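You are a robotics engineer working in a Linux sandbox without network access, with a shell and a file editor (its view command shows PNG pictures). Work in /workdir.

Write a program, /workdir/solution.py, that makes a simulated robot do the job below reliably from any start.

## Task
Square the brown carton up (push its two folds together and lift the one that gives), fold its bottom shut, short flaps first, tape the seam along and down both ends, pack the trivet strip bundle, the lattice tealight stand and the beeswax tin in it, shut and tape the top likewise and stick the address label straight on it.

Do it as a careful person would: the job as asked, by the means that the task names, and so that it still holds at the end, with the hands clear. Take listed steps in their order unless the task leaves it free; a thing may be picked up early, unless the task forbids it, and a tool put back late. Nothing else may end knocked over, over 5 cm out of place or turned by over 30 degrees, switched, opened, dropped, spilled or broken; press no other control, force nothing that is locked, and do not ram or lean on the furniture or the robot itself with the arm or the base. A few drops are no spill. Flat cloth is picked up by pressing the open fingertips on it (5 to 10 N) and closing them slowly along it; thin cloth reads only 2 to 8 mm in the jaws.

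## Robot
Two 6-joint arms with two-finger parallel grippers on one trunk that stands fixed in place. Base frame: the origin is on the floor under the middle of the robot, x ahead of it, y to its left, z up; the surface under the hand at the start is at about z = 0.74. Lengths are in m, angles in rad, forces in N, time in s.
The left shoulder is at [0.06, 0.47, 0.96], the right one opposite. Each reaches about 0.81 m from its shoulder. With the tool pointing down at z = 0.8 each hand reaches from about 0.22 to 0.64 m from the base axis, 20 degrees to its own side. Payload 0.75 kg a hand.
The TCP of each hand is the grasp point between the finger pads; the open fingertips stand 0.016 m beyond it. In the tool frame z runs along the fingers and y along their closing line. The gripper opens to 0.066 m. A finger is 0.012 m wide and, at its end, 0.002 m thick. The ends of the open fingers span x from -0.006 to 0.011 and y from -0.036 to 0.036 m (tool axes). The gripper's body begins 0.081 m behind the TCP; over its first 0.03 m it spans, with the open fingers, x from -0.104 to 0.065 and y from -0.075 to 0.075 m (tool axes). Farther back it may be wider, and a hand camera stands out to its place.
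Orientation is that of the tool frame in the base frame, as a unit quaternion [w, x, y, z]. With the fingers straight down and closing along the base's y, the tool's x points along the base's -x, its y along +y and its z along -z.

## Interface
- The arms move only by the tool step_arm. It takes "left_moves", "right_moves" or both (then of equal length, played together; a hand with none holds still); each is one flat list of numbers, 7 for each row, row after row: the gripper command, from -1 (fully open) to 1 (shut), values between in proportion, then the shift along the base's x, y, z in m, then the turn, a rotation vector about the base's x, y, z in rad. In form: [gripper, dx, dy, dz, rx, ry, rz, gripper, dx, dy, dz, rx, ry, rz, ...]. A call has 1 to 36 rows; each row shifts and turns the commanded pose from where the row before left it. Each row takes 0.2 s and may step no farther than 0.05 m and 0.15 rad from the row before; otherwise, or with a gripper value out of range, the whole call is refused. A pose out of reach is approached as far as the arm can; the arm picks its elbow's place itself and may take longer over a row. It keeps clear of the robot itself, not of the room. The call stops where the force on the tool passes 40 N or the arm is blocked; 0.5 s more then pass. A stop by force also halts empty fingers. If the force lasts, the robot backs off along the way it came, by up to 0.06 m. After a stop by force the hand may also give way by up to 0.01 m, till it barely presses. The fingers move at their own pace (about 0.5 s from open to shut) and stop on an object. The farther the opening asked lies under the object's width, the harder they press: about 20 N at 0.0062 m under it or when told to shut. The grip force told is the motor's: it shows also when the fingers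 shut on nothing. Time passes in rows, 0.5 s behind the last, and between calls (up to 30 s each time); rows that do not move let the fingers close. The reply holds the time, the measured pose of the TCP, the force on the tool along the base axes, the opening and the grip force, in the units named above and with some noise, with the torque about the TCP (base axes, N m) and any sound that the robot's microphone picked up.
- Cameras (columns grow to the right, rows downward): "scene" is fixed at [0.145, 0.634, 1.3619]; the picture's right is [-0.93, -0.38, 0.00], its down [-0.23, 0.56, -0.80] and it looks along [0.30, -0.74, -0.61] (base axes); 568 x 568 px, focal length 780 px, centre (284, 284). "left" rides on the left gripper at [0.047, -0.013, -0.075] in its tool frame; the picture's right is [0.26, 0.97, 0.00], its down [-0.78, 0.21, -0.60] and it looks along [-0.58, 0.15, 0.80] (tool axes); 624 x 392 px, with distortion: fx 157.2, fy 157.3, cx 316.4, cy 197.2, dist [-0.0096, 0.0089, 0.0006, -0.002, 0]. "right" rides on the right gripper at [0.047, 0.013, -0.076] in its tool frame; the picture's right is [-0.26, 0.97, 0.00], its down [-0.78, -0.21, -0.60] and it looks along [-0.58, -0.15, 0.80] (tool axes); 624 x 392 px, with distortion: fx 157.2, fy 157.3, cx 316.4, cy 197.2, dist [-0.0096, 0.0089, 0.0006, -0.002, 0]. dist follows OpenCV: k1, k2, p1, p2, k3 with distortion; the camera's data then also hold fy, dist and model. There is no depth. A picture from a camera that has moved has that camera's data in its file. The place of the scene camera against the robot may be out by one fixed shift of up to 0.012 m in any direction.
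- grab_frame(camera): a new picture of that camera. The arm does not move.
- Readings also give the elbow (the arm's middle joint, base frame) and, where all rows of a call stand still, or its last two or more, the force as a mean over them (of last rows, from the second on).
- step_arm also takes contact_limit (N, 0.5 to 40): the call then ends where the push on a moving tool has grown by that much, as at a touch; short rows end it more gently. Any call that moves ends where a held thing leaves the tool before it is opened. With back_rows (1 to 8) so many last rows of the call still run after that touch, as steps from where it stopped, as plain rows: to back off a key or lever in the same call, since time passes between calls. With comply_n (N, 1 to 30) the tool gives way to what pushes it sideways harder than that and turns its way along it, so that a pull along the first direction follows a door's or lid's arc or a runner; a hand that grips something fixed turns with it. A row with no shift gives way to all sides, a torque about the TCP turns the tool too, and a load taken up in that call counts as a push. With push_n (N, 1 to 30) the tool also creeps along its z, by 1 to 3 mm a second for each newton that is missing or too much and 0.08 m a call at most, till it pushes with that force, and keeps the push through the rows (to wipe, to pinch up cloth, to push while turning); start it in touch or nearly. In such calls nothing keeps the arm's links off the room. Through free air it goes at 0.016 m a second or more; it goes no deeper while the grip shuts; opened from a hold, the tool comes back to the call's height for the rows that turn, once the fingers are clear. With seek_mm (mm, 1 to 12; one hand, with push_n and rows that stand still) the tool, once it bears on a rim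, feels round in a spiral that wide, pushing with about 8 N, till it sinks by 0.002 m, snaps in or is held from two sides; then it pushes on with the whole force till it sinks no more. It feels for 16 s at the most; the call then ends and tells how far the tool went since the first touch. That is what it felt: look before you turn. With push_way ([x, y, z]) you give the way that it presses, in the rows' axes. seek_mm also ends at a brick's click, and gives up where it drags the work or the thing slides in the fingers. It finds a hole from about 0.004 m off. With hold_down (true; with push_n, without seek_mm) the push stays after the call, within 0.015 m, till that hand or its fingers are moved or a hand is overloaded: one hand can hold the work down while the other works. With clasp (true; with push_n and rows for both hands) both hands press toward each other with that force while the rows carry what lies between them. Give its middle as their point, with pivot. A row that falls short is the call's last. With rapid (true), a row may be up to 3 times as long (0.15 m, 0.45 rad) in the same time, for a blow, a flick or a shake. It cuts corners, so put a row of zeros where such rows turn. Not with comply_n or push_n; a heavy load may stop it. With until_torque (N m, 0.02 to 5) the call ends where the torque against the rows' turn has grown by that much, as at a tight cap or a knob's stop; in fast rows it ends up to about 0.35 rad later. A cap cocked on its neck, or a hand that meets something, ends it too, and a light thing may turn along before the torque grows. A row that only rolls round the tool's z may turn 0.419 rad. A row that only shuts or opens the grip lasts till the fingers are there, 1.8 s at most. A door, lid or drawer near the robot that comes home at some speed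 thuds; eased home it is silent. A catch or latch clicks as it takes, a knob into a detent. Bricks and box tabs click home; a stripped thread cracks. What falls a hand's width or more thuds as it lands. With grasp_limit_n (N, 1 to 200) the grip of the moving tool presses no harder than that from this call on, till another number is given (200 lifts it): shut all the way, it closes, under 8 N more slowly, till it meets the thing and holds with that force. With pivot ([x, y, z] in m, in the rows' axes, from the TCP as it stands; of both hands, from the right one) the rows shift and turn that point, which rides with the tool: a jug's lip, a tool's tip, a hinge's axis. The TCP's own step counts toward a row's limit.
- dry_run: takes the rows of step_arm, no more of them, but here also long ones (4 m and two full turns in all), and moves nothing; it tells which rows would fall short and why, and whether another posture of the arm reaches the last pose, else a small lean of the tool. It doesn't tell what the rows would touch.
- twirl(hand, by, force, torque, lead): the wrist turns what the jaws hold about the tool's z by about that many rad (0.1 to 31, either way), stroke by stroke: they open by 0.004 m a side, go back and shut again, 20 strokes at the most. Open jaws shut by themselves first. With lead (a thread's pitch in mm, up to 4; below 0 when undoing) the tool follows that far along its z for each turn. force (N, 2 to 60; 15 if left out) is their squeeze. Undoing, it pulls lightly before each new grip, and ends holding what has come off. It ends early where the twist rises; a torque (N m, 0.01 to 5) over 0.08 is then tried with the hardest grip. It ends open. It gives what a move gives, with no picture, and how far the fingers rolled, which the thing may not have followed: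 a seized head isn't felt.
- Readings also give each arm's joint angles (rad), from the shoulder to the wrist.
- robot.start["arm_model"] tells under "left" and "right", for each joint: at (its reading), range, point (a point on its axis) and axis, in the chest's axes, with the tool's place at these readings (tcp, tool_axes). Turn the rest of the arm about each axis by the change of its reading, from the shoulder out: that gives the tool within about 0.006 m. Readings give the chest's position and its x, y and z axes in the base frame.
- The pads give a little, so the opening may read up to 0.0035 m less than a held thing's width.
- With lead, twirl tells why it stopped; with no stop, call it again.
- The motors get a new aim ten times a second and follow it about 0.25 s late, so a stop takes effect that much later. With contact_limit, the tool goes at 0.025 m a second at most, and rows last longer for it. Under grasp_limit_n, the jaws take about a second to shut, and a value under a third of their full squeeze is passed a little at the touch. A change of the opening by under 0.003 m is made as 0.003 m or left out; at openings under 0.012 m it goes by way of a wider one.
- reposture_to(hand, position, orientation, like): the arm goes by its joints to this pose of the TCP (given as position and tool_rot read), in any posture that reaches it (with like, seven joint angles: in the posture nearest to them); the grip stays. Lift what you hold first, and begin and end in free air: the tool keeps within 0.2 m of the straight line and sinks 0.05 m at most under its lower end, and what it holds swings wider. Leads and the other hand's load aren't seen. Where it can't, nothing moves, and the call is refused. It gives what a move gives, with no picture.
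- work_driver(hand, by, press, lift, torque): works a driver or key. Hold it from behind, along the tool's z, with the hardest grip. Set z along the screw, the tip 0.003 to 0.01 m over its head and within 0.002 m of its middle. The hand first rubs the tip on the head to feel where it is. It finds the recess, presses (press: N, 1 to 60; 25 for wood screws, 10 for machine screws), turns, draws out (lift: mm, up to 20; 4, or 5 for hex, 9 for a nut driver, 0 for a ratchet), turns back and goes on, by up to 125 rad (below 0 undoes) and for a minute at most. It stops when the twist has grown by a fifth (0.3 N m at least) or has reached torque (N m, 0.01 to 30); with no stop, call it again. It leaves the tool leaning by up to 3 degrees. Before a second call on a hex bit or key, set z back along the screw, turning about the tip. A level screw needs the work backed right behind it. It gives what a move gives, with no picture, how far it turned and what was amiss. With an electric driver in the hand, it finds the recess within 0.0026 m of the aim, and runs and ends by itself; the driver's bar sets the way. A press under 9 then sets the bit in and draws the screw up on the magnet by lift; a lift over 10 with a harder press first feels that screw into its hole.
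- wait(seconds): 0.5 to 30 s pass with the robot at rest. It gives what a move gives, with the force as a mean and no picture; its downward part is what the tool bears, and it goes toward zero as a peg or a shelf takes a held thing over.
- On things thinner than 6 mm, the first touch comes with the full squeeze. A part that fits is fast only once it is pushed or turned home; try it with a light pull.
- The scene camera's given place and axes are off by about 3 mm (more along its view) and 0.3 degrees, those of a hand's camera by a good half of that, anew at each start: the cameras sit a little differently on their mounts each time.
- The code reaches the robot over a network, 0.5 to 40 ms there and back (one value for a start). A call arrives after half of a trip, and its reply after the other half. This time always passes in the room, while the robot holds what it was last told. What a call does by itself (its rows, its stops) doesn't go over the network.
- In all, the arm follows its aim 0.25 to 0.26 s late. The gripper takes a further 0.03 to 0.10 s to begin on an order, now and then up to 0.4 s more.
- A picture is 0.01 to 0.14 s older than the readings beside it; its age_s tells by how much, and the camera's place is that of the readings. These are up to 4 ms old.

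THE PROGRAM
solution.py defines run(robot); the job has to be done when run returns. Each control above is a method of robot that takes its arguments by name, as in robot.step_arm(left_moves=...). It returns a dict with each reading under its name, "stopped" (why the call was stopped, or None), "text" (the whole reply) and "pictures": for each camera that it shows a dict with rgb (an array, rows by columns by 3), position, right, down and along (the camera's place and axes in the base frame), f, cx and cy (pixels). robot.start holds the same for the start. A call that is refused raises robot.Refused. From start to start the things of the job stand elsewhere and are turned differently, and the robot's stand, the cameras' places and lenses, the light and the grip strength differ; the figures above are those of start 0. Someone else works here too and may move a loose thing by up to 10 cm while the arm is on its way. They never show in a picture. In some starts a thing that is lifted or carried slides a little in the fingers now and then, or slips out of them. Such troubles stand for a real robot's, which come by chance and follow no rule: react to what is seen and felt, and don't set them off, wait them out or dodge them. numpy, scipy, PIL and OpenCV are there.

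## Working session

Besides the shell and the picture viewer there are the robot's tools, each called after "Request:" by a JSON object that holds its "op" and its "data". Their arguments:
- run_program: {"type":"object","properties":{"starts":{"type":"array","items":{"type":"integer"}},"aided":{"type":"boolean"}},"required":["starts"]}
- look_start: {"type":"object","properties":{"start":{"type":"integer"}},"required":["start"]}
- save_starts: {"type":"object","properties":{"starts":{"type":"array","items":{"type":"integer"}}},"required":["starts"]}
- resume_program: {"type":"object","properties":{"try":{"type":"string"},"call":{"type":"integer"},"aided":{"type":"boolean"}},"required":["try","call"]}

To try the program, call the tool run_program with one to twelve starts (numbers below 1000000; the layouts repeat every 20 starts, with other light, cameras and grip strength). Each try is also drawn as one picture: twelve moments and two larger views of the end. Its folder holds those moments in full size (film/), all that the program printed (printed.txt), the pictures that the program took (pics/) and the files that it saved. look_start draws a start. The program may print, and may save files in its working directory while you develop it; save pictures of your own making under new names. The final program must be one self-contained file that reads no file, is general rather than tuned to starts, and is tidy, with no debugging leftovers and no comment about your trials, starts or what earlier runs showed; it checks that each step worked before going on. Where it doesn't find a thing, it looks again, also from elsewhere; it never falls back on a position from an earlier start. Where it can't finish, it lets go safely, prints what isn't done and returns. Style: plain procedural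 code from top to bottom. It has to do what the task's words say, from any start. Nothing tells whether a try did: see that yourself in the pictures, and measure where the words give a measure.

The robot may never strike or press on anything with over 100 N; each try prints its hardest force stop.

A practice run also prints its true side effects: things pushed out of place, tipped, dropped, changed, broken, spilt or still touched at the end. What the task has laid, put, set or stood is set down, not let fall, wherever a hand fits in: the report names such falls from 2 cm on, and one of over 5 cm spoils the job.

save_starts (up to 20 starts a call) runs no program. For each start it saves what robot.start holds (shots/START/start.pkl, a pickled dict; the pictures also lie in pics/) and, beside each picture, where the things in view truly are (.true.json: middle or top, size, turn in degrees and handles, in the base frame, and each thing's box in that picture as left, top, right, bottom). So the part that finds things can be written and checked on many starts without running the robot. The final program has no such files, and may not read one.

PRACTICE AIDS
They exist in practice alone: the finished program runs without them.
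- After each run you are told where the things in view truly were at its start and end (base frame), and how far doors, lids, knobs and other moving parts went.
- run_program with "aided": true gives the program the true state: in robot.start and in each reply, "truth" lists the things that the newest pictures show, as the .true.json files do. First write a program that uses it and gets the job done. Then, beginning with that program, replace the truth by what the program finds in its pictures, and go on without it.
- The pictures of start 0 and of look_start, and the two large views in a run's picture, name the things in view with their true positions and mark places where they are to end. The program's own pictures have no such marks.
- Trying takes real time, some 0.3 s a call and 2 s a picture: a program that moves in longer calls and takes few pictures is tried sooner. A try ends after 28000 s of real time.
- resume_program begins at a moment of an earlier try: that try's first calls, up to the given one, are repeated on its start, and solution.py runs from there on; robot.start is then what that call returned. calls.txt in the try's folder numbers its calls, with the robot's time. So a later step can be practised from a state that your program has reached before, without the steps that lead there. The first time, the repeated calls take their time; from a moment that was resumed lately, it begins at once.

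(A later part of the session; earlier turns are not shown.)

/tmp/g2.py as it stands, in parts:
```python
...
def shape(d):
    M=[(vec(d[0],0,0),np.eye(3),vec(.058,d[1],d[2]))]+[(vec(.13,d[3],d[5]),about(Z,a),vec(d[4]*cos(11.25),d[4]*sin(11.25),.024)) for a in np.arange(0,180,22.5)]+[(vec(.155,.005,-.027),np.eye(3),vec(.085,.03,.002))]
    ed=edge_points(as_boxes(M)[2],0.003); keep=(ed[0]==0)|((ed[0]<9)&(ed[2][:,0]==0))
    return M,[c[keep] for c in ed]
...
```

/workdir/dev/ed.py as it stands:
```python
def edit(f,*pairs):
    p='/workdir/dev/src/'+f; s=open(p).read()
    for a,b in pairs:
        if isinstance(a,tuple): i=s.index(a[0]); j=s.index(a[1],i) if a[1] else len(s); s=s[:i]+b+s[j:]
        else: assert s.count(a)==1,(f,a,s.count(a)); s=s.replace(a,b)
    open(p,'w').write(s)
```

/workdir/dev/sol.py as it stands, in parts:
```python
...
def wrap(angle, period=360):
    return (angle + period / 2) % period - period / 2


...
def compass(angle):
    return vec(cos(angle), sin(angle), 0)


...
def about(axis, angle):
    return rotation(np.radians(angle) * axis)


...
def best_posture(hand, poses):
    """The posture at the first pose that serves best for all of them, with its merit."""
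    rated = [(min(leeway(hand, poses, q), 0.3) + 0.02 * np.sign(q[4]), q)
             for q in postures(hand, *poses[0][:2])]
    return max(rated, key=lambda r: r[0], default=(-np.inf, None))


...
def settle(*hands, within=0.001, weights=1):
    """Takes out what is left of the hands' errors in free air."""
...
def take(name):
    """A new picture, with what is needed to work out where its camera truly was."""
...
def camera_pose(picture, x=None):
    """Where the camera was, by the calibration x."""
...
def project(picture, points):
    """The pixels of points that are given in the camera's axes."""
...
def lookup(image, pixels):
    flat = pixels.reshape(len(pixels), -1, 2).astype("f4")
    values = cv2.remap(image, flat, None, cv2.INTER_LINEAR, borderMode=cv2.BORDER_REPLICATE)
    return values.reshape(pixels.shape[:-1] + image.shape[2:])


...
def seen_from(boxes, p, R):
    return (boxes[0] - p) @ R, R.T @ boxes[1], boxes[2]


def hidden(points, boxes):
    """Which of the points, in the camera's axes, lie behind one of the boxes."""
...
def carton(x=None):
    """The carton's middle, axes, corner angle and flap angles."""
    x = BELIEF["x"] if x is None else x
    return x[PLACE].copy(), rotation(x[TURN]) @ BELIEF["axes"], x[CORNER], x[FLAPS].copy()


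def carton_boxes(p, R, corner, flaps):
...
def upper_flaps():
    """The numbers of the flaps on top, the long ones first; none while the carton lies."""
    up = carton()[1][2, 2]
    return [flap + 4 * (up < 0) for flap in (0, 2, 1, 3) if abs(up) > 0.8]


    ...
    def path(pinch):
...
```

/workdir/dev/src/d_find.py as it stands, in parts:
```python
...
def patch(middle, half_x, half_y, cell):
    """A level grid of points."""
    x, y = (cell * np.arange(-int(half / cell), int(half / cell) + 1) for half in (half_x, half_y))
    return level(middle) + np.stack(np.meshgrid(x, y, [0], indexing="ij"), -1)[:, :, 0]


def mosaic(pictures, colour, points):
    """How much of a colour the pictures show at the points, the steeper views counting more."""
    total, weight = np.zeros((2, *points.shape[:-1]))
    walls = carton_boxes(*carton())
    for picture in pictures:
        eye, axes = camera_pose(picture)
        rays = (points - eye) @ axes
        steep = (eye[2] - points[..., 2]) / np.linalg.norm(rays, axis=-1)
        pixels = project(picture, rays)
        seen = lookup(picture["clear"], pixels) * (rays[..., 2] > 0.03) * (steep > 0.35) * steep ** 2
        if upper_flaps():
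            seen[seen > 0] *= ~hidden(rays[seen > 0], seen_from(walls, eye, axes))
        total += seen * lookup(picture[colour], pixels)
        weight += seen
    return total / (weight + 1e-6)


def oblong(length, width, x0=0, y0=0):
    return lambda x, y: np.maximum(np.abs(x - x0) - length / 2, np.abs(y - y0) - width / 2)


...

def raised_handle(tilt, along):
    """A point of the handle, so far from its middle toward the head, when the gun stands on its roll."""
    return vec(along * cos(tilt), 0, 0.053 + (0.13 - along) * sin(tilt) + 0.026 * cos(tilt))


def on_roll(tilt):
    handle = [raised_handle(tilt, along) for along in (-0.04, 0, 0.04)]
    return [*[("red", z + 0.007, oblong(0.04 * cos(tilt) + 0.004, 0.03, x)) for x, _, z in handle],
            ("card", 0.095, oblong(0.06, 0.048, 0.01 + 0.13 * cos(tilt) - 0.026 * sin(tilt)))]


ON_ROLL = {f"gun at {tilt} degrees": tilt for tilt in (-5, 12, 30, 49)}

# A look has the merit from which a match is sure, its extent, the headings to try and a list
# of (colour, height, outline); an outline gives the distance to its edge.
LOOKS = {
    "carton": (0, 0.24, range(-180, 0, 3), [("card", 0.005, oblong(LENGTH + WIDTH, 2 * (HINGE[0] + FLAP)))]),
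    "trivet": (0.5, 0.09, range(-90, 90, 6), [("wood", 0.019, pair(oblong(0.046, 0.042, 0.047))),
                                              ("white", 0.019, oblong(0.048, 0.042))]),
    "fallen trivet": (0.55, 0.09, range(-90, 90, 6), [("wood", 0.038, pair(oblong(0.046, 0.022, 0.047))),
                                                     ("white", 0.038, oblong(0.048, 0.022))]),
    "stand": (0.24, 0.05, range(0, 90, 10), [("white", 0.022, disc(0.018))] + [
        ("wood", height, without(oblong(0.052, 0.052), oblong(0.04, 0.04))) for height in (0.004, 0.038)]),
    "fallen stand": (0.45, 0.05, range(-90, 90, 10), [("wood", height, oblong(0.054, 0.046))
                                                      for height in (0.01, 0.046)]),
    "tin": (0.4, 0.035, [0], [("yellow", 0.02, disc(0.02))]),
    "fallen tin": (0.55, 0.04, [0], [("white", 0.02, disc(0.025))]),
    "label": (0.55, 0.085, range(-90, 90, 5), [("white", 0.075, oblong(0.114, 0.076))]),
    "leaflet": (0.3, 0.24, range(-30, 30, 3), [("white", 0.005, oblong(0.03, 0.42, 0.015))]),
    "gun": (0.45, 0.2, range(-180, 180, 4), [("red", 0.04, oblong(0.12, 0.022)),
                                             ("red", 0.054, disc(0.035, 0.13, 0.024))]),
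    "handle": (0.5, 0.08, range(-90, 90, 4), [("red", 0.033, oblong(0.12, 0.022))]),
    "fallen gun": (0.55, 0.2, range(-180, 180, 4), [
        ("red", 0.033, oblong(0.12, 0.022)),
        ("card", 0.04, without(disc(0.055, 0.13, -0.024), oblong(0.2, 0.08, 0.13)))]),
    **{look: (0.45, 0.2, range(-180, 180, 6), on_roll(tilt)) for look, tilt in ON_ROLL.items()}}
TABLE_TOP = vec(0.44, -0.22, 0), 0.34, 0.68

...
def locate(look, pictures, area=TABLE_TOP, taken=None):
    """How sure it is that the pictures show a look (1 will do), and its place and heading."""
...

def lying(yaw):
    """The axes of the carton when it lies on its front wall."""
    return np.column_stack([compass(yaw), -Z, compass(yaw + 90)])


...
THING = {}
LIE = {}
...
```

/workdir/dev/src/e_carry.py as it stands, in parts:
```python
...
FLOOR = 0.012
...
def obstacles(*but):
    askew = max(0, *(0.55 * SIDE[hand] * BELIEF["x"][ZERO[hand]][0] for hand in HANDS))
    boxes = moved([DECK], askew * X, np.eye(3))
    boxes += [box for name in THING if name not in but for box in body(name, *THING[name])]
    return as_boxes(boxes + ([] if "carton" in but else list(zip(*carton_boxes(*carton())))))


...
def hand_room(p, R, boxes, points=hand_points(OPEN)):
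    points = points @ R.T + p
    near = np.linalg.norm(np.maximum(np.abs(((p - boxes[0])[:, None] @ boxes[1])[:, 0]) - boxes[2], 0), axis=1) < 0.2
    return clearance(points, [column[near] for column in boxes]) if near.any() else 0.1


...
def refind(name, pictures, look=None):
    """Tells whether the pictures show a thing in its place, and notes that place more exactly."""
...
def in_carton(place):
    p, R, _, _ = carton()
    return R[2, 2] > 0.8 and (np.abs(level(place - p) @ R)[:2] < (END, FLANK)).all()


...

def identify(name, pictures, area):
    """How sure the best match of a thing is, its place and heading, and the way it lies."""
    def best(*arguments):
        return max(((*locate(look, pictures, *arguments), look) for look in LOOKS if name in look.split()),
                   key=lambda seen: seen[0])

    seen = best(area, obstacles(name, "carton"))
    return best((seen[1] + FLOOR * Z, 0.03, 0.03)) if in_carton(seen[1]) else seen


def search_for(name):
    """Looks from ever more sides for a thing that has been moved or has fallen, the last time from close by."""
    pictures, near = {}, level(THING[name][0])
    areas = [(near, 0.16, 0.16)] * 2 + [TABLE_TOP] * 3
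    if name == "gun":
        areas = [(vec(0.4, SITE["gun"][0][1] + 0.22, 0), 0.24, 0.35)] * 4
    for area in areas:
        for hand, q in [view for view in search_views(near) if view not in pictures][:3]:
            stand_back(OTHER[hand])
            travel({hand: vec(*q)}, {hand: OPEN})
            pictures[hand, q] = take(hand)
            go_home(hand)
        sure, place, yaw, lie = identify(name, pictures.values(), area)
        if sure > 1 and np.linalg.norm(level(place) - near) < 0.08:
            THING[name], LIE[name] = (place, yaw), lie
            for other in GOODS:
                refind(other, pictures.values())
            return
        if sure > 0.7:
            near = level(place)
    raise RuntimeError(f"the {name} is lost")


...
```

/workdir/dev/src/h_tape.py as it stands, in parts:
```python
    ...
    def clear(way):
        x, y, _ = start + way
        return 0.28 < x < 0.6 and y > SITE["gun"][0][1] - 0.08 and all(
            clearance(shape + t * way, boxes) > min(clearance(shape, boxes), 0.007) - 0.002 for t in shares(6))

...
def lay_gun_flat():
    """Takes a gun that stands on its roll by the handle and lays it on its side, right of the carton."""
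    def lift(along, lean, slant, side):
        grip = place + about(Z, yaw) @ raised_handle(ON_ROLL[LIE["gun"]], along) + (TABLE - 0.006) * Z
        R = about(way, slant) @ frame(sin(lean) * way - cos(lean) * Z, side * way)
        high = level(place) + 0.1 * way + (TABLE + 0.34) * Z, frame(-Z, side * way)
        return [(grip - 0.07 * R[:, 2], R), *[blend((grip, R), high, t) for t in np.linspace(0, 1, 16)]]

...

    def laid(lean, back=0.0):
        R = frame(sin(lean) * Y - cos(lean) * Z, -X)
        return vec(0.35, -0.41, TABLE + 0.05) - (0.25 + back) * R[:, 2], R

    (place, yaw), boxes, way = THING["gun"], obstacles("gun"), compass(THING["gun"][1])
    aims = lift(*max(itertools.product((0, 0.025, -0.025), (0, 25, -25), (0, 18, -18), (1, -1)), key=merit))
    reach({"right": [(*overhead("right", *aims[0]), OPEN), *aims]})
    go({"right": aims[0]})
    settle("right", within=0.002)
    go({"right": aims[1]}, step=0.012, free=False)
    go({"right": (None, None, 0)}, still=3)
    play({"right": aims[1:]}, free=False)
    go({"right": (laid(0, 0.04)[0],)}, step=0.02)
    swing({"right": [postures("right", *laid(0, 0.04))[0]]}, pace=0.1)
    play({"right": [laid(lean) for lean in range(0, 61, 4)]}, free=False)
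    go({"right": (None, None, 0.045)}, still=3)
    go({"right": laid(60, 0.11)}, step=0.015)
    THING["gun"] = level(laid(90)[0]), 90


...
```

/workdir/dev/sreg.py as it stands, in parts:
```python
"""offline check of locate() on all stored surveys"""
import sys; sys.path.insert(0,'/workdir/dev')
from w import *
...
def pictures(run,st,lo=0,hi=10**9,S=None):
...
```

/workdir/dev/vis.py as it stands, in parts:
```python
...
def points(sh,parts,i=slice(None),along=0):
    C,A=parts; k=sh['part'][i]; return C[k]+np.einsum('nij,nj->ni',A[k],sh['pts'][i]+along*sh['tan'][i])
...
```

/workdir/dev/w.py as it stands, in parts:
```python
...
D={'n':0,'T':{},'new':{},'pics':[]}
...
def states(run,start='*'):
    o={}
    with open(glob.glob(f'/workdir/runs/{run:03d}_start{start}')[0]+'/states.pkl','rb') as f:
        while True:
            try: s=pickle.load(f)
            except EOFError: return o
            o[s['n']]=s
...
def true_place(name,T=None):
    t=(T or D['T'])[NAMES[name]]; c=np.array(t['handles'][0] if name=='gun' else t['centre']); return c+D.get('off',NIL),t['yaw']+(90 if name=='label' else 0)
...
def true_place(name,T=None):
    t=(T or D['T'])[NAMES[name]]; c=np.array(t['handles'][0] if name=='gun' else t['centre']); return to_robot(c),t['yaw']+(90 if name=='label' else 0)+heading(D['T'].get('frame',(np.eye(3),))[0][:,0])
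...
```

```bash
cd /workdir; cat > /tmp/e1.py <<'EOF'
import sys; sys.path.insert(0,'/workdir/dev')
from ed import edit
edit('d_find.py',
(('def mosaic(','def oblong'),'''def mosaic(pictures, colour, points, by_vote=False):
    """How much of a colour the pictures show at the points: by the steeper views, or by a vote of all."""
    total, weight = np.zeros((2, *points.shape[:-1]))
    walls = carton_boxes(*carton())
    for picture in pictures:
        eye, axes = camera_pose(picture)
        rays = (points - eye) @ axes
        steep = (eye[2] - points[..., 2]) / np.linalg.norm(rays, axis=-1)
        pixels = project(picture, rays)
        seen = lookup(picture["clear"], pixels) * (rays[..., 2] > 0.03)
        seen = seen * (steep > 0.2 if by_vote else (steep > 0.35) * steep ** 2)
        if upper_flaps():
            seen[seen > 0] *= ~hidden(rays[seen > 0], seen_from(walls, eye, axes))
        total += seen * lookup(picture[colour], pixels)
        weight += seen
    return total / (weight + (0.5 if by_vote else 1e-6))


'''),
(('def raised_handle','# A look has'),''),
(('''    "handle": (0.5''','TABLE_TOP ='),'''    "handle": (0.5, 0.08, range(-90, 90, 4), [("red", 0.033, oblong(0.12, 0.022))])}
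'''),
('def lying(yaw):','''def raised_handle(tilt, along):
    """A point of the handle, so far from its middle toward the head, when the gun stands on its roll."""
    return vec(along * cos(tilt), 0, 0.053 + (0.13 - along) * sin(tilt) + 0.026 * cos(tilt))


# Points in the gun's red handle and in its brown roll: when it lies on either side, and when it
# stands on its roll with the handle at some tilt.
HANDLE = np.linspace(-0.05, 0.05, 5)
ON_ROLL = (-5, 12, 30, 49)
GUN_LIES = {lie: ([vec(along, 0, 0.03) for along in HANDLE],
                  [vec(0.13, 0.026 * side, 0.03) + 0.04 * compass(a * side) for a in range(30, 151, 30)])
            for lie, side in (("gun", 1), ("fallen gun", -1))}
GUN_LIES.update({tilt: ([raised_handle(tilt, along) for along in HANDLE],
                        [vec(0.13 * cos(tilt) - 0.026 * sin(tilt), 0, 0.053) + 0.04 * about(Y, a) @ X
                         for a in range(0, 360, 60)]) for tilt in ON_ROLL})


def locate_gun(pictures, area, cell=0.006):
    """How sure the best match of a displaced gun is, its place and heading, and the way it lies."""
    @functools.lru_cache(None)
    def layer(colour, height):
        return mosaic(pictures, colour, grid + (TABLE + height) * Z, by_vote=True)

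    def share(colour, points, yaw):
        return np.mean([np.roll(layer(colour, round(z, 2)), (round(-x / cell), round(-y / cell)), (0, 1))
                        for x, y, z in points @ about(Z, yaw).T], axis=0)

    grid, found = patch(*area, cell), []
    for (lie, (handle, roll)), yaw in itertools.product(GUN_LIES.items(), range(-180, 180, 6)):
        merit = share("red", handle, yaw) * share("card", roll, yaw)
        found.append((merit.max() / 0.35, grid.reshape(-1, 3)[merit.argmax()], yaw, lie))
    return max(found, key=lambda seen: seen[0])


def lying(yaw):'''))
edit('e_carry.py',
(('def identify','def search_for'),'''def locate_good(name, pictures, area):
    """How sure the best match of a displaced good is, its place and heading, and the way it lies."""
    def best(*where):
        return max(((*locate(lie, pictures, *where), lie) for lie in (name, f"fallen {name}")),
                   key=lambda seen: seen[0])

    seen = best(area, obstacles(name, "carton"))
    return best((seen[1] + FLOOR * Z, 0.03, 0.03)) if in_carton(seen[1]) else seen


'''),
('''        areas = [(vec(0.4, SITE["gun"][0][1] + 0.22, 0), 0.24, 0.35)] * 4
''','''        areas = [(vec(0.42, SITE["gun"][0][1] + 0.22, 0), 0.32, 0.42)] * 4
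'''),
('''        sure, place, yaw, lie = identify(name, pictures.values(), area)
''','''        seen = list(pictures.values())
        sure, place, yaw, lie = locate_gun(seen, area) if name == "gun" else locate_good(name, seen, area)
'''),
('refind(other, pictures.values())','refind(other, seen)'))
edit('h_tape.py',('raised_handle(ON_ROLL[LIE["gun"]], along)','raised_handle(LIE["gun"], along)'))
EOF
python3 /tmp/e1.py; dev/build; cat > /tmp/t10.py <<'EOF'
import sys; sys.path.insert(0,'/workdir/dev')
from sreg import *
def st(r,n):
    global S
    S=states(r,52); s=S[n]; BELIEF.update(s['BELIEF']); THING.clear(); THING.update(s['THING']); D['T']=s['T']; SITE.update(s['SITE']); ARM.update(s['ARM'])
class Stop(Exception): pass
def stop(plans,**k):
    a=plans['right']; print('     grip',a[2][0].round(3),a[2][1][:,2].round(2),'room',round(1000*min(hand_room(*x[:2],obstacles('gun')) for x in a[1:6])),best_posture('right',a)[0], 'true handle',D['T']['red tape gun']['handles'],D['T']['red tape gun']['tilt']); raise Stop
sol.reach=stop
for r,lo,hi in ((101,456,490),(101,495,530),(102,240,260),(102,275,311),(102,325,345),(102,415,440),(101,290,308),(101,246,262),(99,424,434)):
    st(r,hi); P=pictures(r,52,lo,hi,S); c,yaw=true_place('gun'); print(r,len(P),c.round(3),round(yaw))
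    for k in (3,6):
        if k<=len(P)+2:
            t=time.time(); A=(vec(0.42, SITE["gun"][0][1] + 0.22, 0), 0.32, 0.42); s,p,y,l=locate_gun(P[:k],A)
            far=locate_gun(P[:k],(vec(0.42,0.12,0),0.3,0.28))
            print('  ',k,l,round(s,2),(1000*(p-c)@about(Z,yaw))[:2].round(),round(wrap(y-yaw)),round(time.time()-t),'elsewhere',round(far[0],2))
    THING['gun']=p,y; LIE['gun']=l
    if l in ON_ROLL:
        try: sol.lay_gun_flat()
        except Stop: pass
EOF
python3 /tmp/t10.py
```

```text
101 12 [ 0.279 -0.313  0.908] -42
   3 49 1.94 [ 9. 13.] 0 1 elsewhere 0.11
   6 49 2.31 [ 9. 13.] 0 1 elsewhere 0.25
     grip [ 0.294 -0.31   0.902] [ 0.  0. -1.] room 20 0.32 true handle [[0.28, -0.314, 0.908]] 90
101 12 [ 0.279 -0.313  0.908] -42
   3 49 1.45 [12. -9.] 6 1 elsewhere 0.42
   6 49 1.95 [12. -9.] 6 1 elsewhere 0.51
     grip [ 0.282 -0.328  0.902] [ 0.  0. -1.] room 35 0.32 true handle [[0.28, -0.314, 0.908]] 90
102 6 [ 0.206 -0.239  0.84 ] -39
   3 -5 1.31 [ 2. 34.] -3 1 elsewhere 0.46
   6 12 1.46 [ 4. 12.] -3 1 elsewhere 0.34
     grip [ 0.234 -0.248  0.834] [ 0.  0. -1.] room -1 0.32 true handle [[0.207, -0.24, 0.84]] 90
102 12 [ 0.206 -0.238  0.84 ] -40
   3 -5 1.42 [-24.  35.] -2 1 elsewhere 1.0
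   6 -5 1.56 [-4. 21.] 4 1 elsewhere 0.81
     grip [ 0.236 -0.235  0.804] [ 0.  0. -1.] room -2 0.32 true handle [[0.207, -0.239, 0.84]] 90
102 7 [ 0.207 -0.237  0.84 ] -40
   3 -5 1.5 [-0. 15.] 4 1 elsewhere 0.47
   6 12 1.57 [ 8. 14.] -2 1 elsewhere 0.45
     grip [ 0.24  -0.248  0.834] [ 0.  0. -1.] room -1 0.32 true handle [[0.208, -0.238, 0.84]] 90
102 9 [ 0.208 -0.235  0.839] -41
   3 -5 1.18 [-4. 17.] 5 1 elsewhere 0.67
   6 12 1.19 [30.  6.] -7 1 elsewhere 0.44
     grip [ 0.218 -0.232  0.845] [ 0.  0. -1.] room -1 0.32 true handle [[0.209, -0.236, 0.839]] 90
101 7 [ 0.307 -0.289  0.761] 6
   3 fallen gun 1.68 [-7. -2.] -6 1 elsewhere 0.0
   6 fallen gun 1.89 [11. -4.] 0 1 elsewhere 0.0
101 8 [ 0.41  -0.344  0.761] -89
   3 fallen gun 1.73 [ 8. 10.] -1 1 elsewhere 0.12
   6 fallen gun 2.1 [-10.  -8.] -1 2 elsewhere 0.1
99 4 [ 0.484 -0.337  0.761] -90
   3 fallen gun 1.87 [-3.  2.] -6 1 elsewhere 0.0
   6 fallen gun 2.12 [-9. -4.] 0 1 elsewhere 0.0
```

```bash
cd /workdir; cat > /tmp/e1.py <<'EOF'
import sys; sys.path.insert(0,'/workdir/dev')
from ed import edit
edit('h_tape.py',
('''    go({"right": aims[0]})
    settle("right", within=0.002)
    go({"right": aims[1]}, step=0.012, free=False)
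''','''    go({"right": aims[0]})
    handle = GUN_LIES[LIE["gun"]][0] @ about(Z, yaw).T + place + TABLE * Z
    asides = np.arange(-0.03, 0.031, 0.002)[:, None] * compass(yaw + 90)
    redness = mosaic([take("right")], "red", handle + asides[:, None]).mean(1)
    aims = [(p + np.average(asides, 0, redness ** 2 + 1e-6), R) for p, R in aims]
    print('   aside',np.average(asides, 0, redness ** 2 + 1e-6),redness.max())
    go({"right": aims[0]})
    settle("right", within=0.002)
    go({"right": aims[1]}, step=0.012, free=False)
'''))
EOF
python3 /tmp/e1.py; dev/build; cat dev/g
```

```text
#!/bin/bash
/workdir/dev/f $1 $2 | grep -v "Trying again as test\|MARK search_for\|MARK fetch\|MARK take\|MARK put\|RETRY.*follow' 297\]$" | sed 's/the readings are from.*//; s/step_arm //' | cut -c1-150
```

Request:
{"op": "resume_program", "data": {"try": "098_start52", "call": 180, "aided": true}}

```text
start 52: the program ran to its end; ended at 727 s after 163 calls; force stops 4, the hardest at 63 N; side effects: order carton back bottom is still touched; picture: runs/103_start52/film.png
truly, at the start (base frame, m): trivet strip bundle middle [0.266, 0.237, 0.749], turned 9.0 degrees; brown carton inside top [0.321, -0.133, 0.813], turned -100.0 degrees; lattice tealight stand middle [0.446, 0.078, 0.76], turned -22.0 degrees; beeswax tin middle [0.318, 0.063, 0.75], turned 94.0 degrees; address label middle [0.44, 0.2, 0.815], turned -90.0 degrees; brown carton back wall middle [0.341, -0.279, 0.751], turned to 178.0 degrees (shut 90.0, open 0.0); brown carton left wall middle [0.37, -0.106, 0.748], turned to 2.0 degrees (shut 90.0, open 0.0); brown carton front top flap middle [0.45, -0.156, 0.742], turned to 0.0 degrees (shut 90.0, open 0.0); brown carton back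 top flap middle [0.426, -0.294, 0.751], turned to 0.0 degrees (shut 90.0, open 0.0); brown carton left top flap middle [0.452, -0.12, 0.748], turned to 0.0 degrees (shut 90.0, open 0.0); brown carton front bottom flap middle [0.279, -0.126, 0.742], turned to 0.0 degrees (shut 90.0, open 0.0); brown carton back bottom flap middle [0.256, -0.264, 0.751], turned to 0.0 degrees (shut 90.0, open 0.0); brown carton left bottom flap middle [0.289, -0.092, 0.748], turned to 0.0 degrees (shut 90.0, open 0.0); leaflet middle [0.654, -0.17, 0.873], turned -90.0 degrees; label feeder middle [0.466, 0.2, 0.777], turned -90.0 degrees; red tape gun middle [0.369, -0.506, 0.769], turned 10.0 degrees
truly, at the end (base frame, m): brown carton middle [0.427, -0.129, 0.864], turned 86.0 degrees; trivet strip bundle middle [0.266, 0.237, 0.749], turned 9.0 degrees; brown carton inside top [0.355, -0.126, 0.908], turned 86.0 degrees; lattice tealight stand middle [0.446, 0.078, 0.76], turned -22.0 degrees; beeswax tin middle [0.281, 0.071, 0.75], turned 63.0 degrees; address label middle [0.44, 0.2, 0.815], turned -90.0 degrees; brown carton left bottom flap middle [0.351, -0.195, 0.908], turned to 89.8 degrees (shut 90.0, open 0.0); brown carton left wall middle [0.349, -0.229, 0.86], turned to 88.5 degrees (shut 90.0, open 0.0); brown carton back bottom flap middle [0.319, -0.12, 0.913], turned to 90.1 degrees (shut 90.0, open 0.0); red tape gun middle [0.243, -0.253, 0.789], turned -70.0 degrees; brown carton back wall middle [0.284, -0.116, 0.862], turned to 91.5 degrees (shut 90.0, open 0.0); brown carton front bottom flap middle [0.391, -0.128, 0.914], turned to 90.1 degrees (shut 90.0, open 0.0); brown carton back top flap middle [0.276, -0.114, 0.777], turned to -16.3 degrees (shut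 90.0, open 0.0); brown carton right bottom flap middle [0.359, -0.053, 0.912], turned to 89.8 degrees (shut 90.0, open 0.0); brown carton right wall middle [0.362, -0.016, 0.866], turned to 88.5 degrees (shut 90.0, open 0.0); brown carton right top flap middle [0.364, -0.015, 0.783], turned to 1.2 degrees (shut 90.0, open 0.0)
truly, parts that move: brown carton back wall turns from 90 (shut) to 0 (open) degrees: 178 at the start, 91.4 to 178 on the way, 91.5 at the end; brown carton left wall turns from 90 (shut) to 0 (open) degrees: 2 at the start, 2 to 88.5 on the way, 88.5 at the end; brown carton front top flap turns from 90 (shut) to 0 (open) degrees: 0 at the start, 0 to 1.6 on the way, 1.4 at the end; brown carton back top flap turns from 90 (shut) to 0 (open) degrees: 0 at the start, -16.3 to 0.9 on the way, -16.3 at the end; brown carton left top flap turns from 90 (shut) to 0 (open) degrees: 0 at the start, 0 to 0 on the way, -0 at the end; brown carton front bottom flap turns from 90 (shut) to 0 (open) degrees: 0 at the start, 0 to 90.4 on the way, 90.1 at the end; brown carton back bottom flap turns from 90 (shut) to 0 (open) degrees: 0 at the start, 0 to 90.3 on the way, 90.1 at the end; brown carton left bottom flap turns from 90 (shut) to 0 (open) degrees: 0 at the start, 0 to 90 on the way, 89.8 at the end
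```

```bash
cd /workdir; dev/g 103 52
```

```text
DROP 140 tape_down row 6 of 8 call 225 at [0.33 -0.53 1.08]
 gun [0.212 -0.207 0.837] -64.0 'tilt' 90 'mid' [0.253 -0.288 0.808]
 found gun [0.21 -0.202 0 ] -60 -5 truly [0.212 -0.206 0.837] -64 90
 STOP 261 stopped in row 4 right hand: the force on the tool passed its limit at 48 N 
Trying again as a move was cut short stopped in row 4 right hand: the force on the tool passed its limit at 48 N 
 RETRY at call 261 ['recover' 2344 'fetch_gun' 1980 'lay_gun_flat' 1956 'go' 333 'play' 323 'follow' 297 'send' 266]
 gun [0.213 -0.207 0.837] -64.0 'tilt' 90 'mid' [0.253 -0.288 0.808]
 found gun [0.204 -0.19 0 ] -66 -5 truly [0.212 -0.206 0.837] -64 90
 STOP 288 stopped in row 4 right hand: the force on the tool passed its limit at 63 N 
Trying again as a move was cut short stopped in row 4 right hand: the force on the tool passed its limit at 63 N 
 RETRY at call 288 ['recover' 2344 'fetch_gun' 1980 'lay_gun_flat' 1956 'go' 333 'play' 323 'follow' 297 'send' 266]
 gun [0.214 -0.206 0.837] -64.0 'tilt' 90 'mid' [0.253 -0.288 0.808]
 found gun [0.216 -0.19 0 ] -60 -5 truly [0.213 -0.205 0.837] -65 90
 STOP 316 stopped in row 4 right hand: the force on the tool passed its limit at 49 N 
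Trying again as a move was cut short stopped in row 4 right hand: the force on the tool passed its limit at 49 N 
 RETRY at call 316 ['recover' 2344 'fetch_gun' 1980 'lay_gun_flat' 1956 'go' 333 'play' 323 'follow' 297 'send' 266]
 gun [0.215 -0.206 0.837] -65.0 'tilt' 90 'mid' [0.253 -0.288 0.808]
 found gun [0.228 -0.22 0 ] -72 -5 truly [0.209 -0.164 0.772] -70 90
 STOP 343 stopped in row 4 right hand: the force on the tool passed its limit at 49 N 
FAILED 140 a move was cut short stopped in row 4 right hand: the force on the tool passed its limit at 49 N 
```

View /workdir/runs/103_start52/film.png

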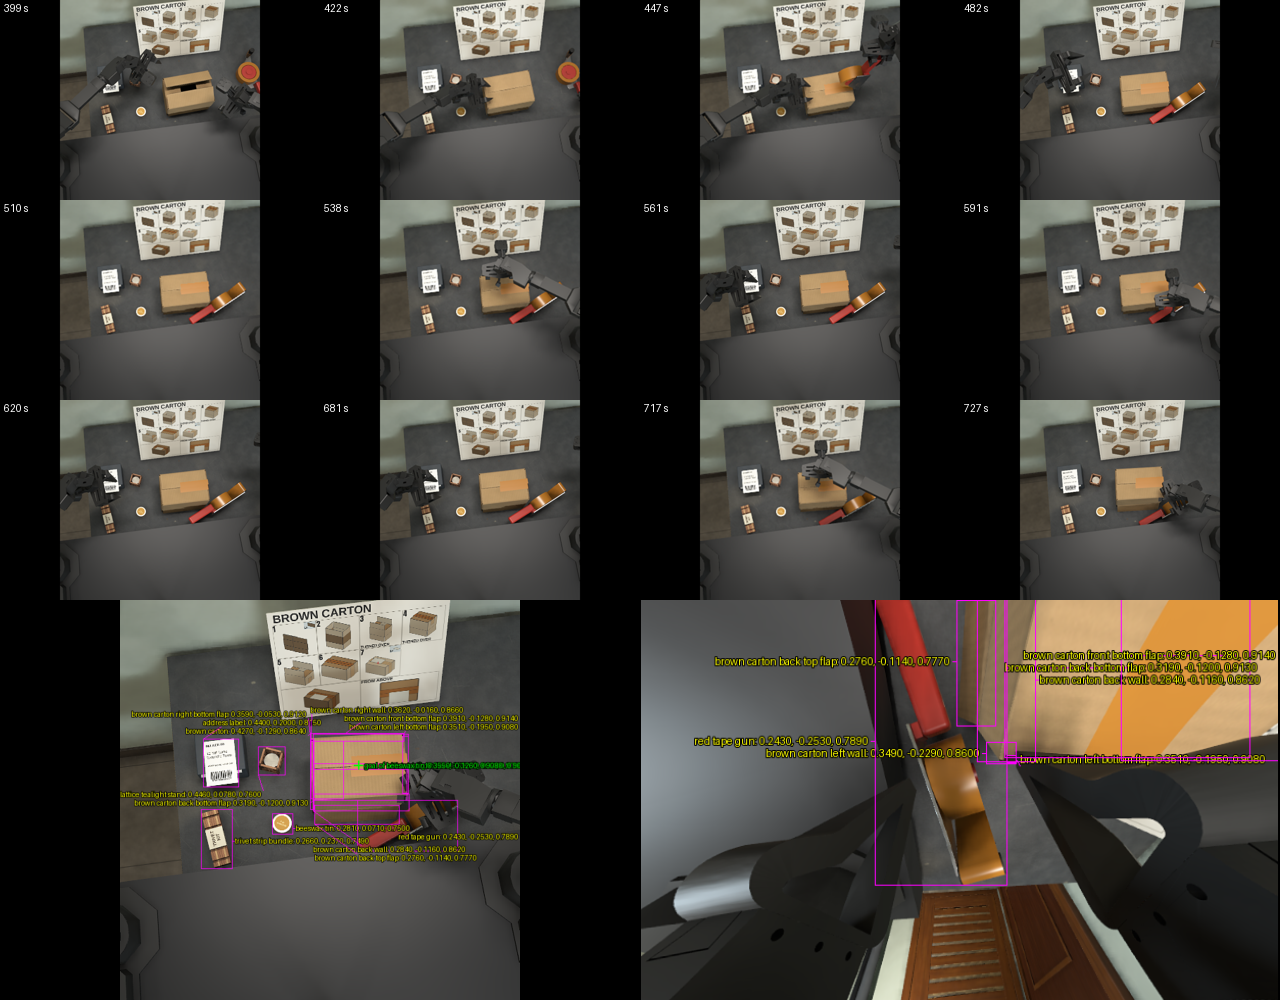

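```bash
cd /workdir; cat dev/src/a_geometry.py | sed -n 1,83p; sed -n 1,345p dev/src/b_arm.py
```

```text
"""Erects a carton, tapes its bottom, packs three goods, tapes its top and labels it.

The program first calibrates both arms and all cameras on the flat carton. From then on it
fits a model of the carton to the edges in its pictures before and after every step.
Lengths are in m, forces in N, joint angles in rad and all other angles in degrees.
"""
import contextlib
import functools
import itertools

import cv2
import numpy as np
from scipy.ndimage import maximum_filter1d
from scipy.spatial.transform import Rotation

X, Y, Z = np.eye(3)
NIL = np.zeros(3)
TABLE = 0.74


# ---------------------------------------------------------------- geometry

def vec(*values):
    return np.array(values, float)


def unit(v):
    return v / np.linalg.norm(v)


def level(v):
    return v * vec(1, 1, 0)


def cos(angle):
    return np.cos(np.radians(angle))


def sin(angle):
    return np.sin(np.radians(angle))


def wrap(angle, period=360):
    return (angle + period / 2) % period - period / 2


def heading(v):
    return np.degrees(np.arctan2(v[1], v[0]))


def compass(angle):
    return vec(cos(angle), sin(angle), 0)


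def rotation(vector):
    return cv2.Rodrigues(np.asarray(vector, float))[0]


def about(axis, angle):
    return rotation(np.radians(angle) * axis)


def turn_between(a, b):
    """The rotation vector, in rad, that takes the axes a to the axes b."""
    return Rotation.from_matrix(b @ a.T).as_rotvec()


def frame(z, x):
    """Axes with the given z whose x lies as near to the given x as it can."""
    z = unit(z)
    y = unit(np.cross(z, x))
    return np.column_stack([np.cross(y, z), y, z])


def blend(a, b, t):
    """The pose that lies the share t of the way from pose a to pose b."""
    return a[0] + t * (b[0] - a[0]), rotation(t * turn_between(a[1], b[1])) @ a[1]


def shares(n):
    return np.linspace(0, 1, max(int(np.ceil(n)), 1) + 1)[1:]


# ---------------------------------------------------------------- arm model

HANDS = ("left", "right")
SIDE = {"left": 1, "right": -1}
OTHER = {"left": "right", "right": "left"}
SHOULDER = {"left": vec(0.06, 0.47, 0.96), "right": vec(0.06, -0.47, 0.96)}
JOINT_SIGN = {"left": vec(-1, 1, 1, -1, 1, -1), "right": vec(1, 1, 1, 1, 1, 1)}
LINKS = ((Z, NIL), (Y, vec(0.0595, 0, 0.3)), (Y, 0.2 * Z), (Z, 0.1 * Z), (Y, 0.1 * Z), (Z, 0.1 * Z))
LOWEST = vec(-3.0, -1.78, 0.07, -2.98, -1.78, -2.95)
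HIGHEST = vec(3.0, 1.19, 3.07, 2.98, 2.15, 2.95)
STIFFNESS = vec(80, 160, 160, 50, 80, 20)
FRICTION = vec(0.004, 0.0115, 0.009, 0.003, 0.002, 0.005)
SAG = vec(0, -0.0175, -0.009, 0, 0, 0)
HOME = {"left": vec(-0.7, -0.1, 1.75), "right": vec(-0.1, -0.2, 1.85)}
OPEN = 0.066
TIP = 0.016


def chain(hand, q):
    """The tool's pose at the joint angles q, and a point and the axis of each joint."""
    p, R = SHOULDER[hand], np.eye(3)
    points, axes = [], []
    for angle, (axis, link) in zip(q, LINKS):
        points.append(p)
        axes.append(R @ axis)
        R = R @ rotation(angle * axis)
        p = p + R @ link
    return p, R, np.array(points), np.array(axes)


def forward(hand, q):
    return chain(hand, q)[:2]


def jacobian(hand, q):
    p, _, points, axes = chain(hand, q)
    return np.cross(axes, p - points).T


def postures(hand, p, R):
    """The joint angles that reach a pose, one set for each way of bending the wrist."""
    wrist = p - 0.2 * R[:, 2] - SHOULDER[hand]
    upper, offset = np.hypot(0.0595, 0.3), np.arctan2(0.0595, 0.3)
    bend = (wrist @ wrist - upper ** 2 - 0.09) / (0.6 * upper)
    if abs(bend) > 0.95:
        return []
    bend = np.arccos(bend)
    q1 = np.arctan2(wrist[1], wrist[0])
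    q2 = np.arccos(unit(wrist)[2]) - np.arctan2(0.3 * np.sin(bend), upper + 0.3 * np.cos(bend))
    M = (rotation(q1 * Z) @ rotation((q2 + bend) * Y)).T @ R
    return [vec(q1, q2 - offset, bend + offset, np.arctan2(s * M[1, 2], s * M[0, 2]),
                s * np.arccos(np.clip(M[2, 2], -1, 1)), np.arctan2(s * M[2, 1], -s * M[2, 0]))
            for s in (1, -1)]


def inverse(hand, p, R, near):
    """The joint angles for a pose that carry on from the posture near, or None."""
    found = [q for q in postures(hand, p, R) if q[4] * near[4] >= 0]
    return near + wrap(found[0] - near, 2 * np.pi) if found else None


def drawn_to_reach(hand, p, R):
    """A pose, brought nearer to the shoulder if the arm is too short for it."""
    wrist = p - 0.2 * R[:, 2] - SHOULDER[hand]
    return p - max(np.linalg.norm(wrist) - 0.597, 0) * unit(wrist), R


def leeway(hand, poses, q):
    """How far the joints stay from their limits along the poses, from the posture q on."""
    least = np.inf
    for p, R, *_ in poses:
        q = inverse(hand, p, R, q)
        if q is None:
            return -np.inf
        least = min(least, *(q - LOWEST), *(HIGHEST - q), abs(q[4]) - 0.1)
    return least


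def best_posture(hand, poses):
    """The posture at the first pose that serves best for all of them, with its merit."""
    rated = [(min(leeway(hand, poses, q), 0.3) + 0.02 * np.sign(q[4]), q)
             for q in postures(hand, *poses[0][:2])]
    return max(rated, key=lambda r: r[0], default=(-np.inf, None))


def tip_at(point, R):
    """The pose that puts the ends of the fingers at a point."""
    return point - TIP * R[:, 2], R


def touching(point, inward, side, lean):
    """The pose that sets the open fingertips on a face, with the camera toward one side.

    A positive lean takes the wrist toward that side too.
    """
    R = frame(cos(lean) * inward - sin(lean) * side, side)
    return point - R @ vec(np.clip(0.0025 + 0.001 * lean, -0.006, 0.011), 0, TIP), R


# ---------------------------------------------------------------- moving
# An aim is (position, axes, opening, push); what is left out or None stays as it is, except
# that the push goes back to zero. Aims are true poses: the joints' zero errors, sag and
# friction are made up for, and a push is made by commanding the soft joints past the aim.

LINK = {}
ARM = {}
GUN = {}


def call(name, **arguments):
    try:
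        reply = getattr(LINK["robot"], name)(**arguments)
    except LINK["robot"].Refused as refusal:
        raise RuntimeError(f"the robot refused a call ({refusal})") from refusal
    if "left_position" in reply:
        LINK["reading"] = reply
    return reply


def read_pose(hand):
    w, x, y, z = LINK["reading"][hand + "_tool_rot"]
    return vec(*LINK["reading"][hand + "_position"]), Rotation.from_quat([x, y, z, w]).as_matrix()


def read_joints(hand):
    q = np.delete(LINK["reading"][hand + "_joint angles"], 2) * JOINT_SIGN[hand]
    J = jacobian(hand, q)
    error = read_pose(hand)[0] - forward(hand, q)[0]
    return q + J.T @ np.linalg.solve(J @ J.T + 1e-3 * np.eye(3), error)


def joints(hand):
    return read_joints(hand) + BELIEF["x"][ZERO[hand]]


def pose(hand):
    return forward(hand, joints(hand))


def fingertips(hand):
    p, R = pose(hand)
    return p + TIP * R[:, 2]


def lag(hand):
    """How far the hand is from its aim."""
    return pose(hand)[0] - ARM[hand]["p"]


def opening(hand):
    return LINK["reading"][hand + "_finger_gap"]


def allowed(hand, q):
    zero = BELIEF["x"][ZERO[hand]]
    return np.clip(q, LOWEST + zero, HIGHEST + zero)


def adopt(hand):
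    """Takes the place where the hand has come to rest as its aim."""
    p, R = pose(hand)
    ARM[hand].update(p=p, R=R, q=joints(hand), push=NIL, way=np.zeros(6), sent=read_pose(hand))


def send(commands, **options):
    """Plays lists of commanded (position, axes, opening), cut into rows that are allowed."""
    rows = {hand: [] for hand in commands}
    for step in zip(*commands.values()):
        ends = [(ARM[hand]["sent"], end) for hand, end in zip(commands, step)]
        count = max(max(np.linalg.norm(b[0] - a[0]) / 0.049,
                        np.linalg.norm(turn_between(a[1], b[1])) / 0.148) for a, b in ends)
        count = len(shares(count))
        for hand, (a, b) in zip(commands, ends):
            row = [1 - 2 * b[2] / OPEN, *(b[0] - a[0]) / count, *turn_between(a[1], b[1]) / count]
            rows[hand] += [row] * count
            ARM[hand]["sent"] = b[:2]
    for first in range(0, len(rows[hand]), 36):
        moves = {h + "_moves": np.ravel(r[first:first + 36]).tolist() for h, r in rows.items()}
        reply = call("step_arm", **moves, **options)
        if reply["stopped"] or "out of reach" in reply["text"] or "would meet" in reply["text"]:
            for hand in commands:
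                adopt(hand)
            raise RuntimeError(f"a move was cut short ({reply['stopped'] or 'no room'})")
    return reply


def off_deck(p, R, gap):
    """A pose, shifted ahead if the robot would refuse it for meeting its own deck."""
    points = hand_points(gap) @ R.T + p - DECK[0] - DECK[2] - vec(0.007, 0, 0.004)
    return p - points[points[:, 2] < 0, 0].min(initial=0) * X, R, gap


def command(hand):
    """The pose to command so that the hand truly gets to its aim and pushes as wanted."""
    arm = ARM[hand]
    stretch = np.linalg.norm(level(chain(hand, arm["q"])[2][2:].mean(0) - SHOULDER[hand]))
    lost = (SAG + FRICTION * arm["way"]) * vec(1, stretch / 0.36, 1, 1, 1, 1)
    bent = jacobian(hand, arm["q"]).T @ arm["push"] / STIFFNESS
    q = arm["q"] - BELIEF["x"][ZERO[hand]] + arm["bias"] + lost + bent
    return off_deck(*forward(hand, np.clip(q, LOWEST - 0.025, HIGHEST + 0.025)), arm["gap"])


def follow(paths, free=True, **options):
    """Plays lists of (joint angles, opening, push). In free air the arms' sag is learnt."""
    count = max(map(len, paths.values()))
    before = {hand: joints(hand) for hand in paths}
    commands = {hand: [] for hand in paths}
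    for hand, path in paths.items():
        arm = ARM[hand]
        for q, gap, push in path + path[-1:] * (count - len(path)):
            arm.update(way=np.clip(arm["way"] + (q - arm["q"]) / 0.002, -1, 1), q=q, gap=gap, push=push)
            commands[hand].append(command(hand))
        arm["p"], arm["R"] = forward(hand, q)
    reply = send(commands, **options)
    for hand in paths:
        arm, q = ARM[hand], joints(hand)
        if free and not arm["push"].any():
            moved = np.abs(q - before[hand]) > 0.004
            arm["bias"] = arm["bias"] + 0.5 * np.clip(arm["q"] - q, -0.02, 0.02) * moved
    return reply


def complete(hand, aim):
    arm = ARM[hand]
    given = itertools.zip_longest(aim, (arm["p"], arm["R"], arm["gap"], NIL))
    return tuple(usual if value is None else value for value, usual in given)


def play(paths, **options):
    """Moves the hands through lists of aims, one row for each; one just out of reach is approached."""
    steps = {hand: [] for hand in paths}
    for hand, aims in paths.items():
        q = ARM[hand]["q"]
        for p, R, gap, push in (complete(hand, aim) for aim in aims):
            near = drawn_to_reach(hand, p, R)
            q = inverse(hand, *near, q)
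            if q is None or np.abs(allowed(hand, q) - q).max() > 0.15 or np.linalg.norm(near[0] - p) > 0.03:
                raise RuntimeError(f"the {hand} hand cannot reach {p.round(2)}")
            steps[hand].append((allowed(hand, q), gap, push))
    return follow(steps, **options)


def go(aims, step=0.03, still=0, **options):
    """Moves the hands in straight lines, by at most step a row, then rests for some rows."""
    ends = {hand: (complete(hand, (None, None, None, ARM[hand]["push"])), complete(hand, aim))
            for hand, aim in aims.items()}
    count = max(max(np.linalg.norm(b[0] - a[0]) / step, np.linalg.norm(b[3] - a[3]) / 5,
                    np.linalg.norm(turn_between(a[1], b[1])) / 0.12) for a, b in ends.values())
    times = [*shares(count)] + [1] * still
    return play({hand: [(*blend(a, b, t), b[2], a[3] + t * (b[3] - a[3])) for t in times]
                 for hand, (a, b) in ends.items()}, **options)


def shift(offsets, **options):
    return go({hand: (ARM[hand]["p"] + offset,) for hand, offset in offsets.items()}, **options)


def both(aim, *arguments, **named):
    return {hand: aim(hand, *arguments, **named) for hand in HANDS}


def settle(*hands, within=0.001, weights=1):
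    """Takes out what is left of the hands' errors in free air."""
    for _ in range(3):
        commands = {}
        for hand in hands:
            arm = ARM[hand]
            error = (arm["p"] - pose(hand)[0]) * weights
            if np.abs(error).max() > within:
                J = jacobian(hand, arm["q"])[:, :3]
                change = np.r_[J.T @ np.linalg.solve(J @ J.T + 1e-3 * np.eye(3), error), NIL]
                change *= np.abs(change) > 0.001
                way = np.where(change, np.sign(change), arm["way"])
                arm.update(bias=arm["bias"] + change - 0.15 * FRICTION * (way - arm["way"]), way=way)
                commands[hand] = [command(hand)]
        if not commands:
            return
        send(commands)


def softness(hand, way):
    """How far the hand gives along a way, in m/N."""
    return np.sum((way @ jacobian(hand, ARM[hand]["q"])) ** 2 / STIFFNESS)


def reposture(hand, q):
    """Sends a hand in free air to a posture close by, which also renews its commanded pose."""
    arm = ARM[hand]
    arm.update(q=q, push=NIL, way=np.zeros(6))
    arm["p"], arm["R"] = forward(hand, q)
    arm["sent"] = p, R = command(hand)[:2]
    call("reposture_to", hand=hand, position=p.tolist(),
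         orientation=np.roll(Rotation.from_matrix(R).as_quat(), 1).tolist(),
         like=np.insert(q * JOINT_SIGN[hand], 2, 0).tolist())


def swing(goals, gaps=None, pace=0.14):
    """Moves the arms by their joints through lists of postures."""
    paths = {}
    for hand, stops in goals.items():
        gap = (gaps or {}).get(hand, ARM[hand]["gap"])
        paths[hand] = [(a + t * (b - a), gap, NIL) for a, b in zip([ARM[hand]["q"]] + stops, stops)
                       for t in shares(np.abs((b - a) * vec(1.5, 1.5, 1.5, 1, 1, 1)).max() / pace)]
    follow(paths)


def at_home(hand, q):
    return np.r_[HOME[hand], q[3:]]


def travel(goals, gaps=None, pace=0.14):
    """Takes the arms to new postures by way of their high places, where the wrists turn."""
    stops = {hand: [at_home(hand, ARM[hand]["q"])] for hand in goals}
    for hand, q in goals.items():
        if q[4] * ARM[hand]["q"][4] < 0:
            straight = at_home(hand, (q + ARM[hand]["q"]) / 2)
            straight[4] = -0.2 * np.sign(q[4])
            swing({hand: stops[hand] + [straight]}, pace=pace)
            reposture(hand, straight * vec(1, 1, 1, 1, -1, 1))
            stops[hand] = []
    swing({hand: stops[hand] + [at_home(hand, q), q] for hand, q in goals.items()}, gaps, pace)


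def reach(plans, **options):
    """Travels to the first aim of each hand's plan, in a posture that suits the whole plan."""
    goals = {}
    for hand, aims in plans.items():
        merit, q = best_posture(hand, [drawn_to_reach(hand, *aim[:2]) for aim in aims])
        if merit < -0.12:
            raise RuntimeError(f"the {hand} hand cannot work at {aims[0][0].round(2)}")
        goals[hand] = allowed(hand, q)
    travel(goals, {hand: complete(hand, aims[0])[2] for hand, aims in plans.items()}, **options)


def go_home(*hands):
    swing({hand: [at_home(hand, ARM[hand]["q"])] for hand in hands})


def stand_back(hand):
    """Swings a hand aside, to leave the middle of the table to the other one."""
    home = at_home(hand, ARM[hand]["q"])
    if abs(ARM[hand]["q"][0]) > 0.05:
        swing({hand: [home, np.r_[0, home[1:]]]})
```

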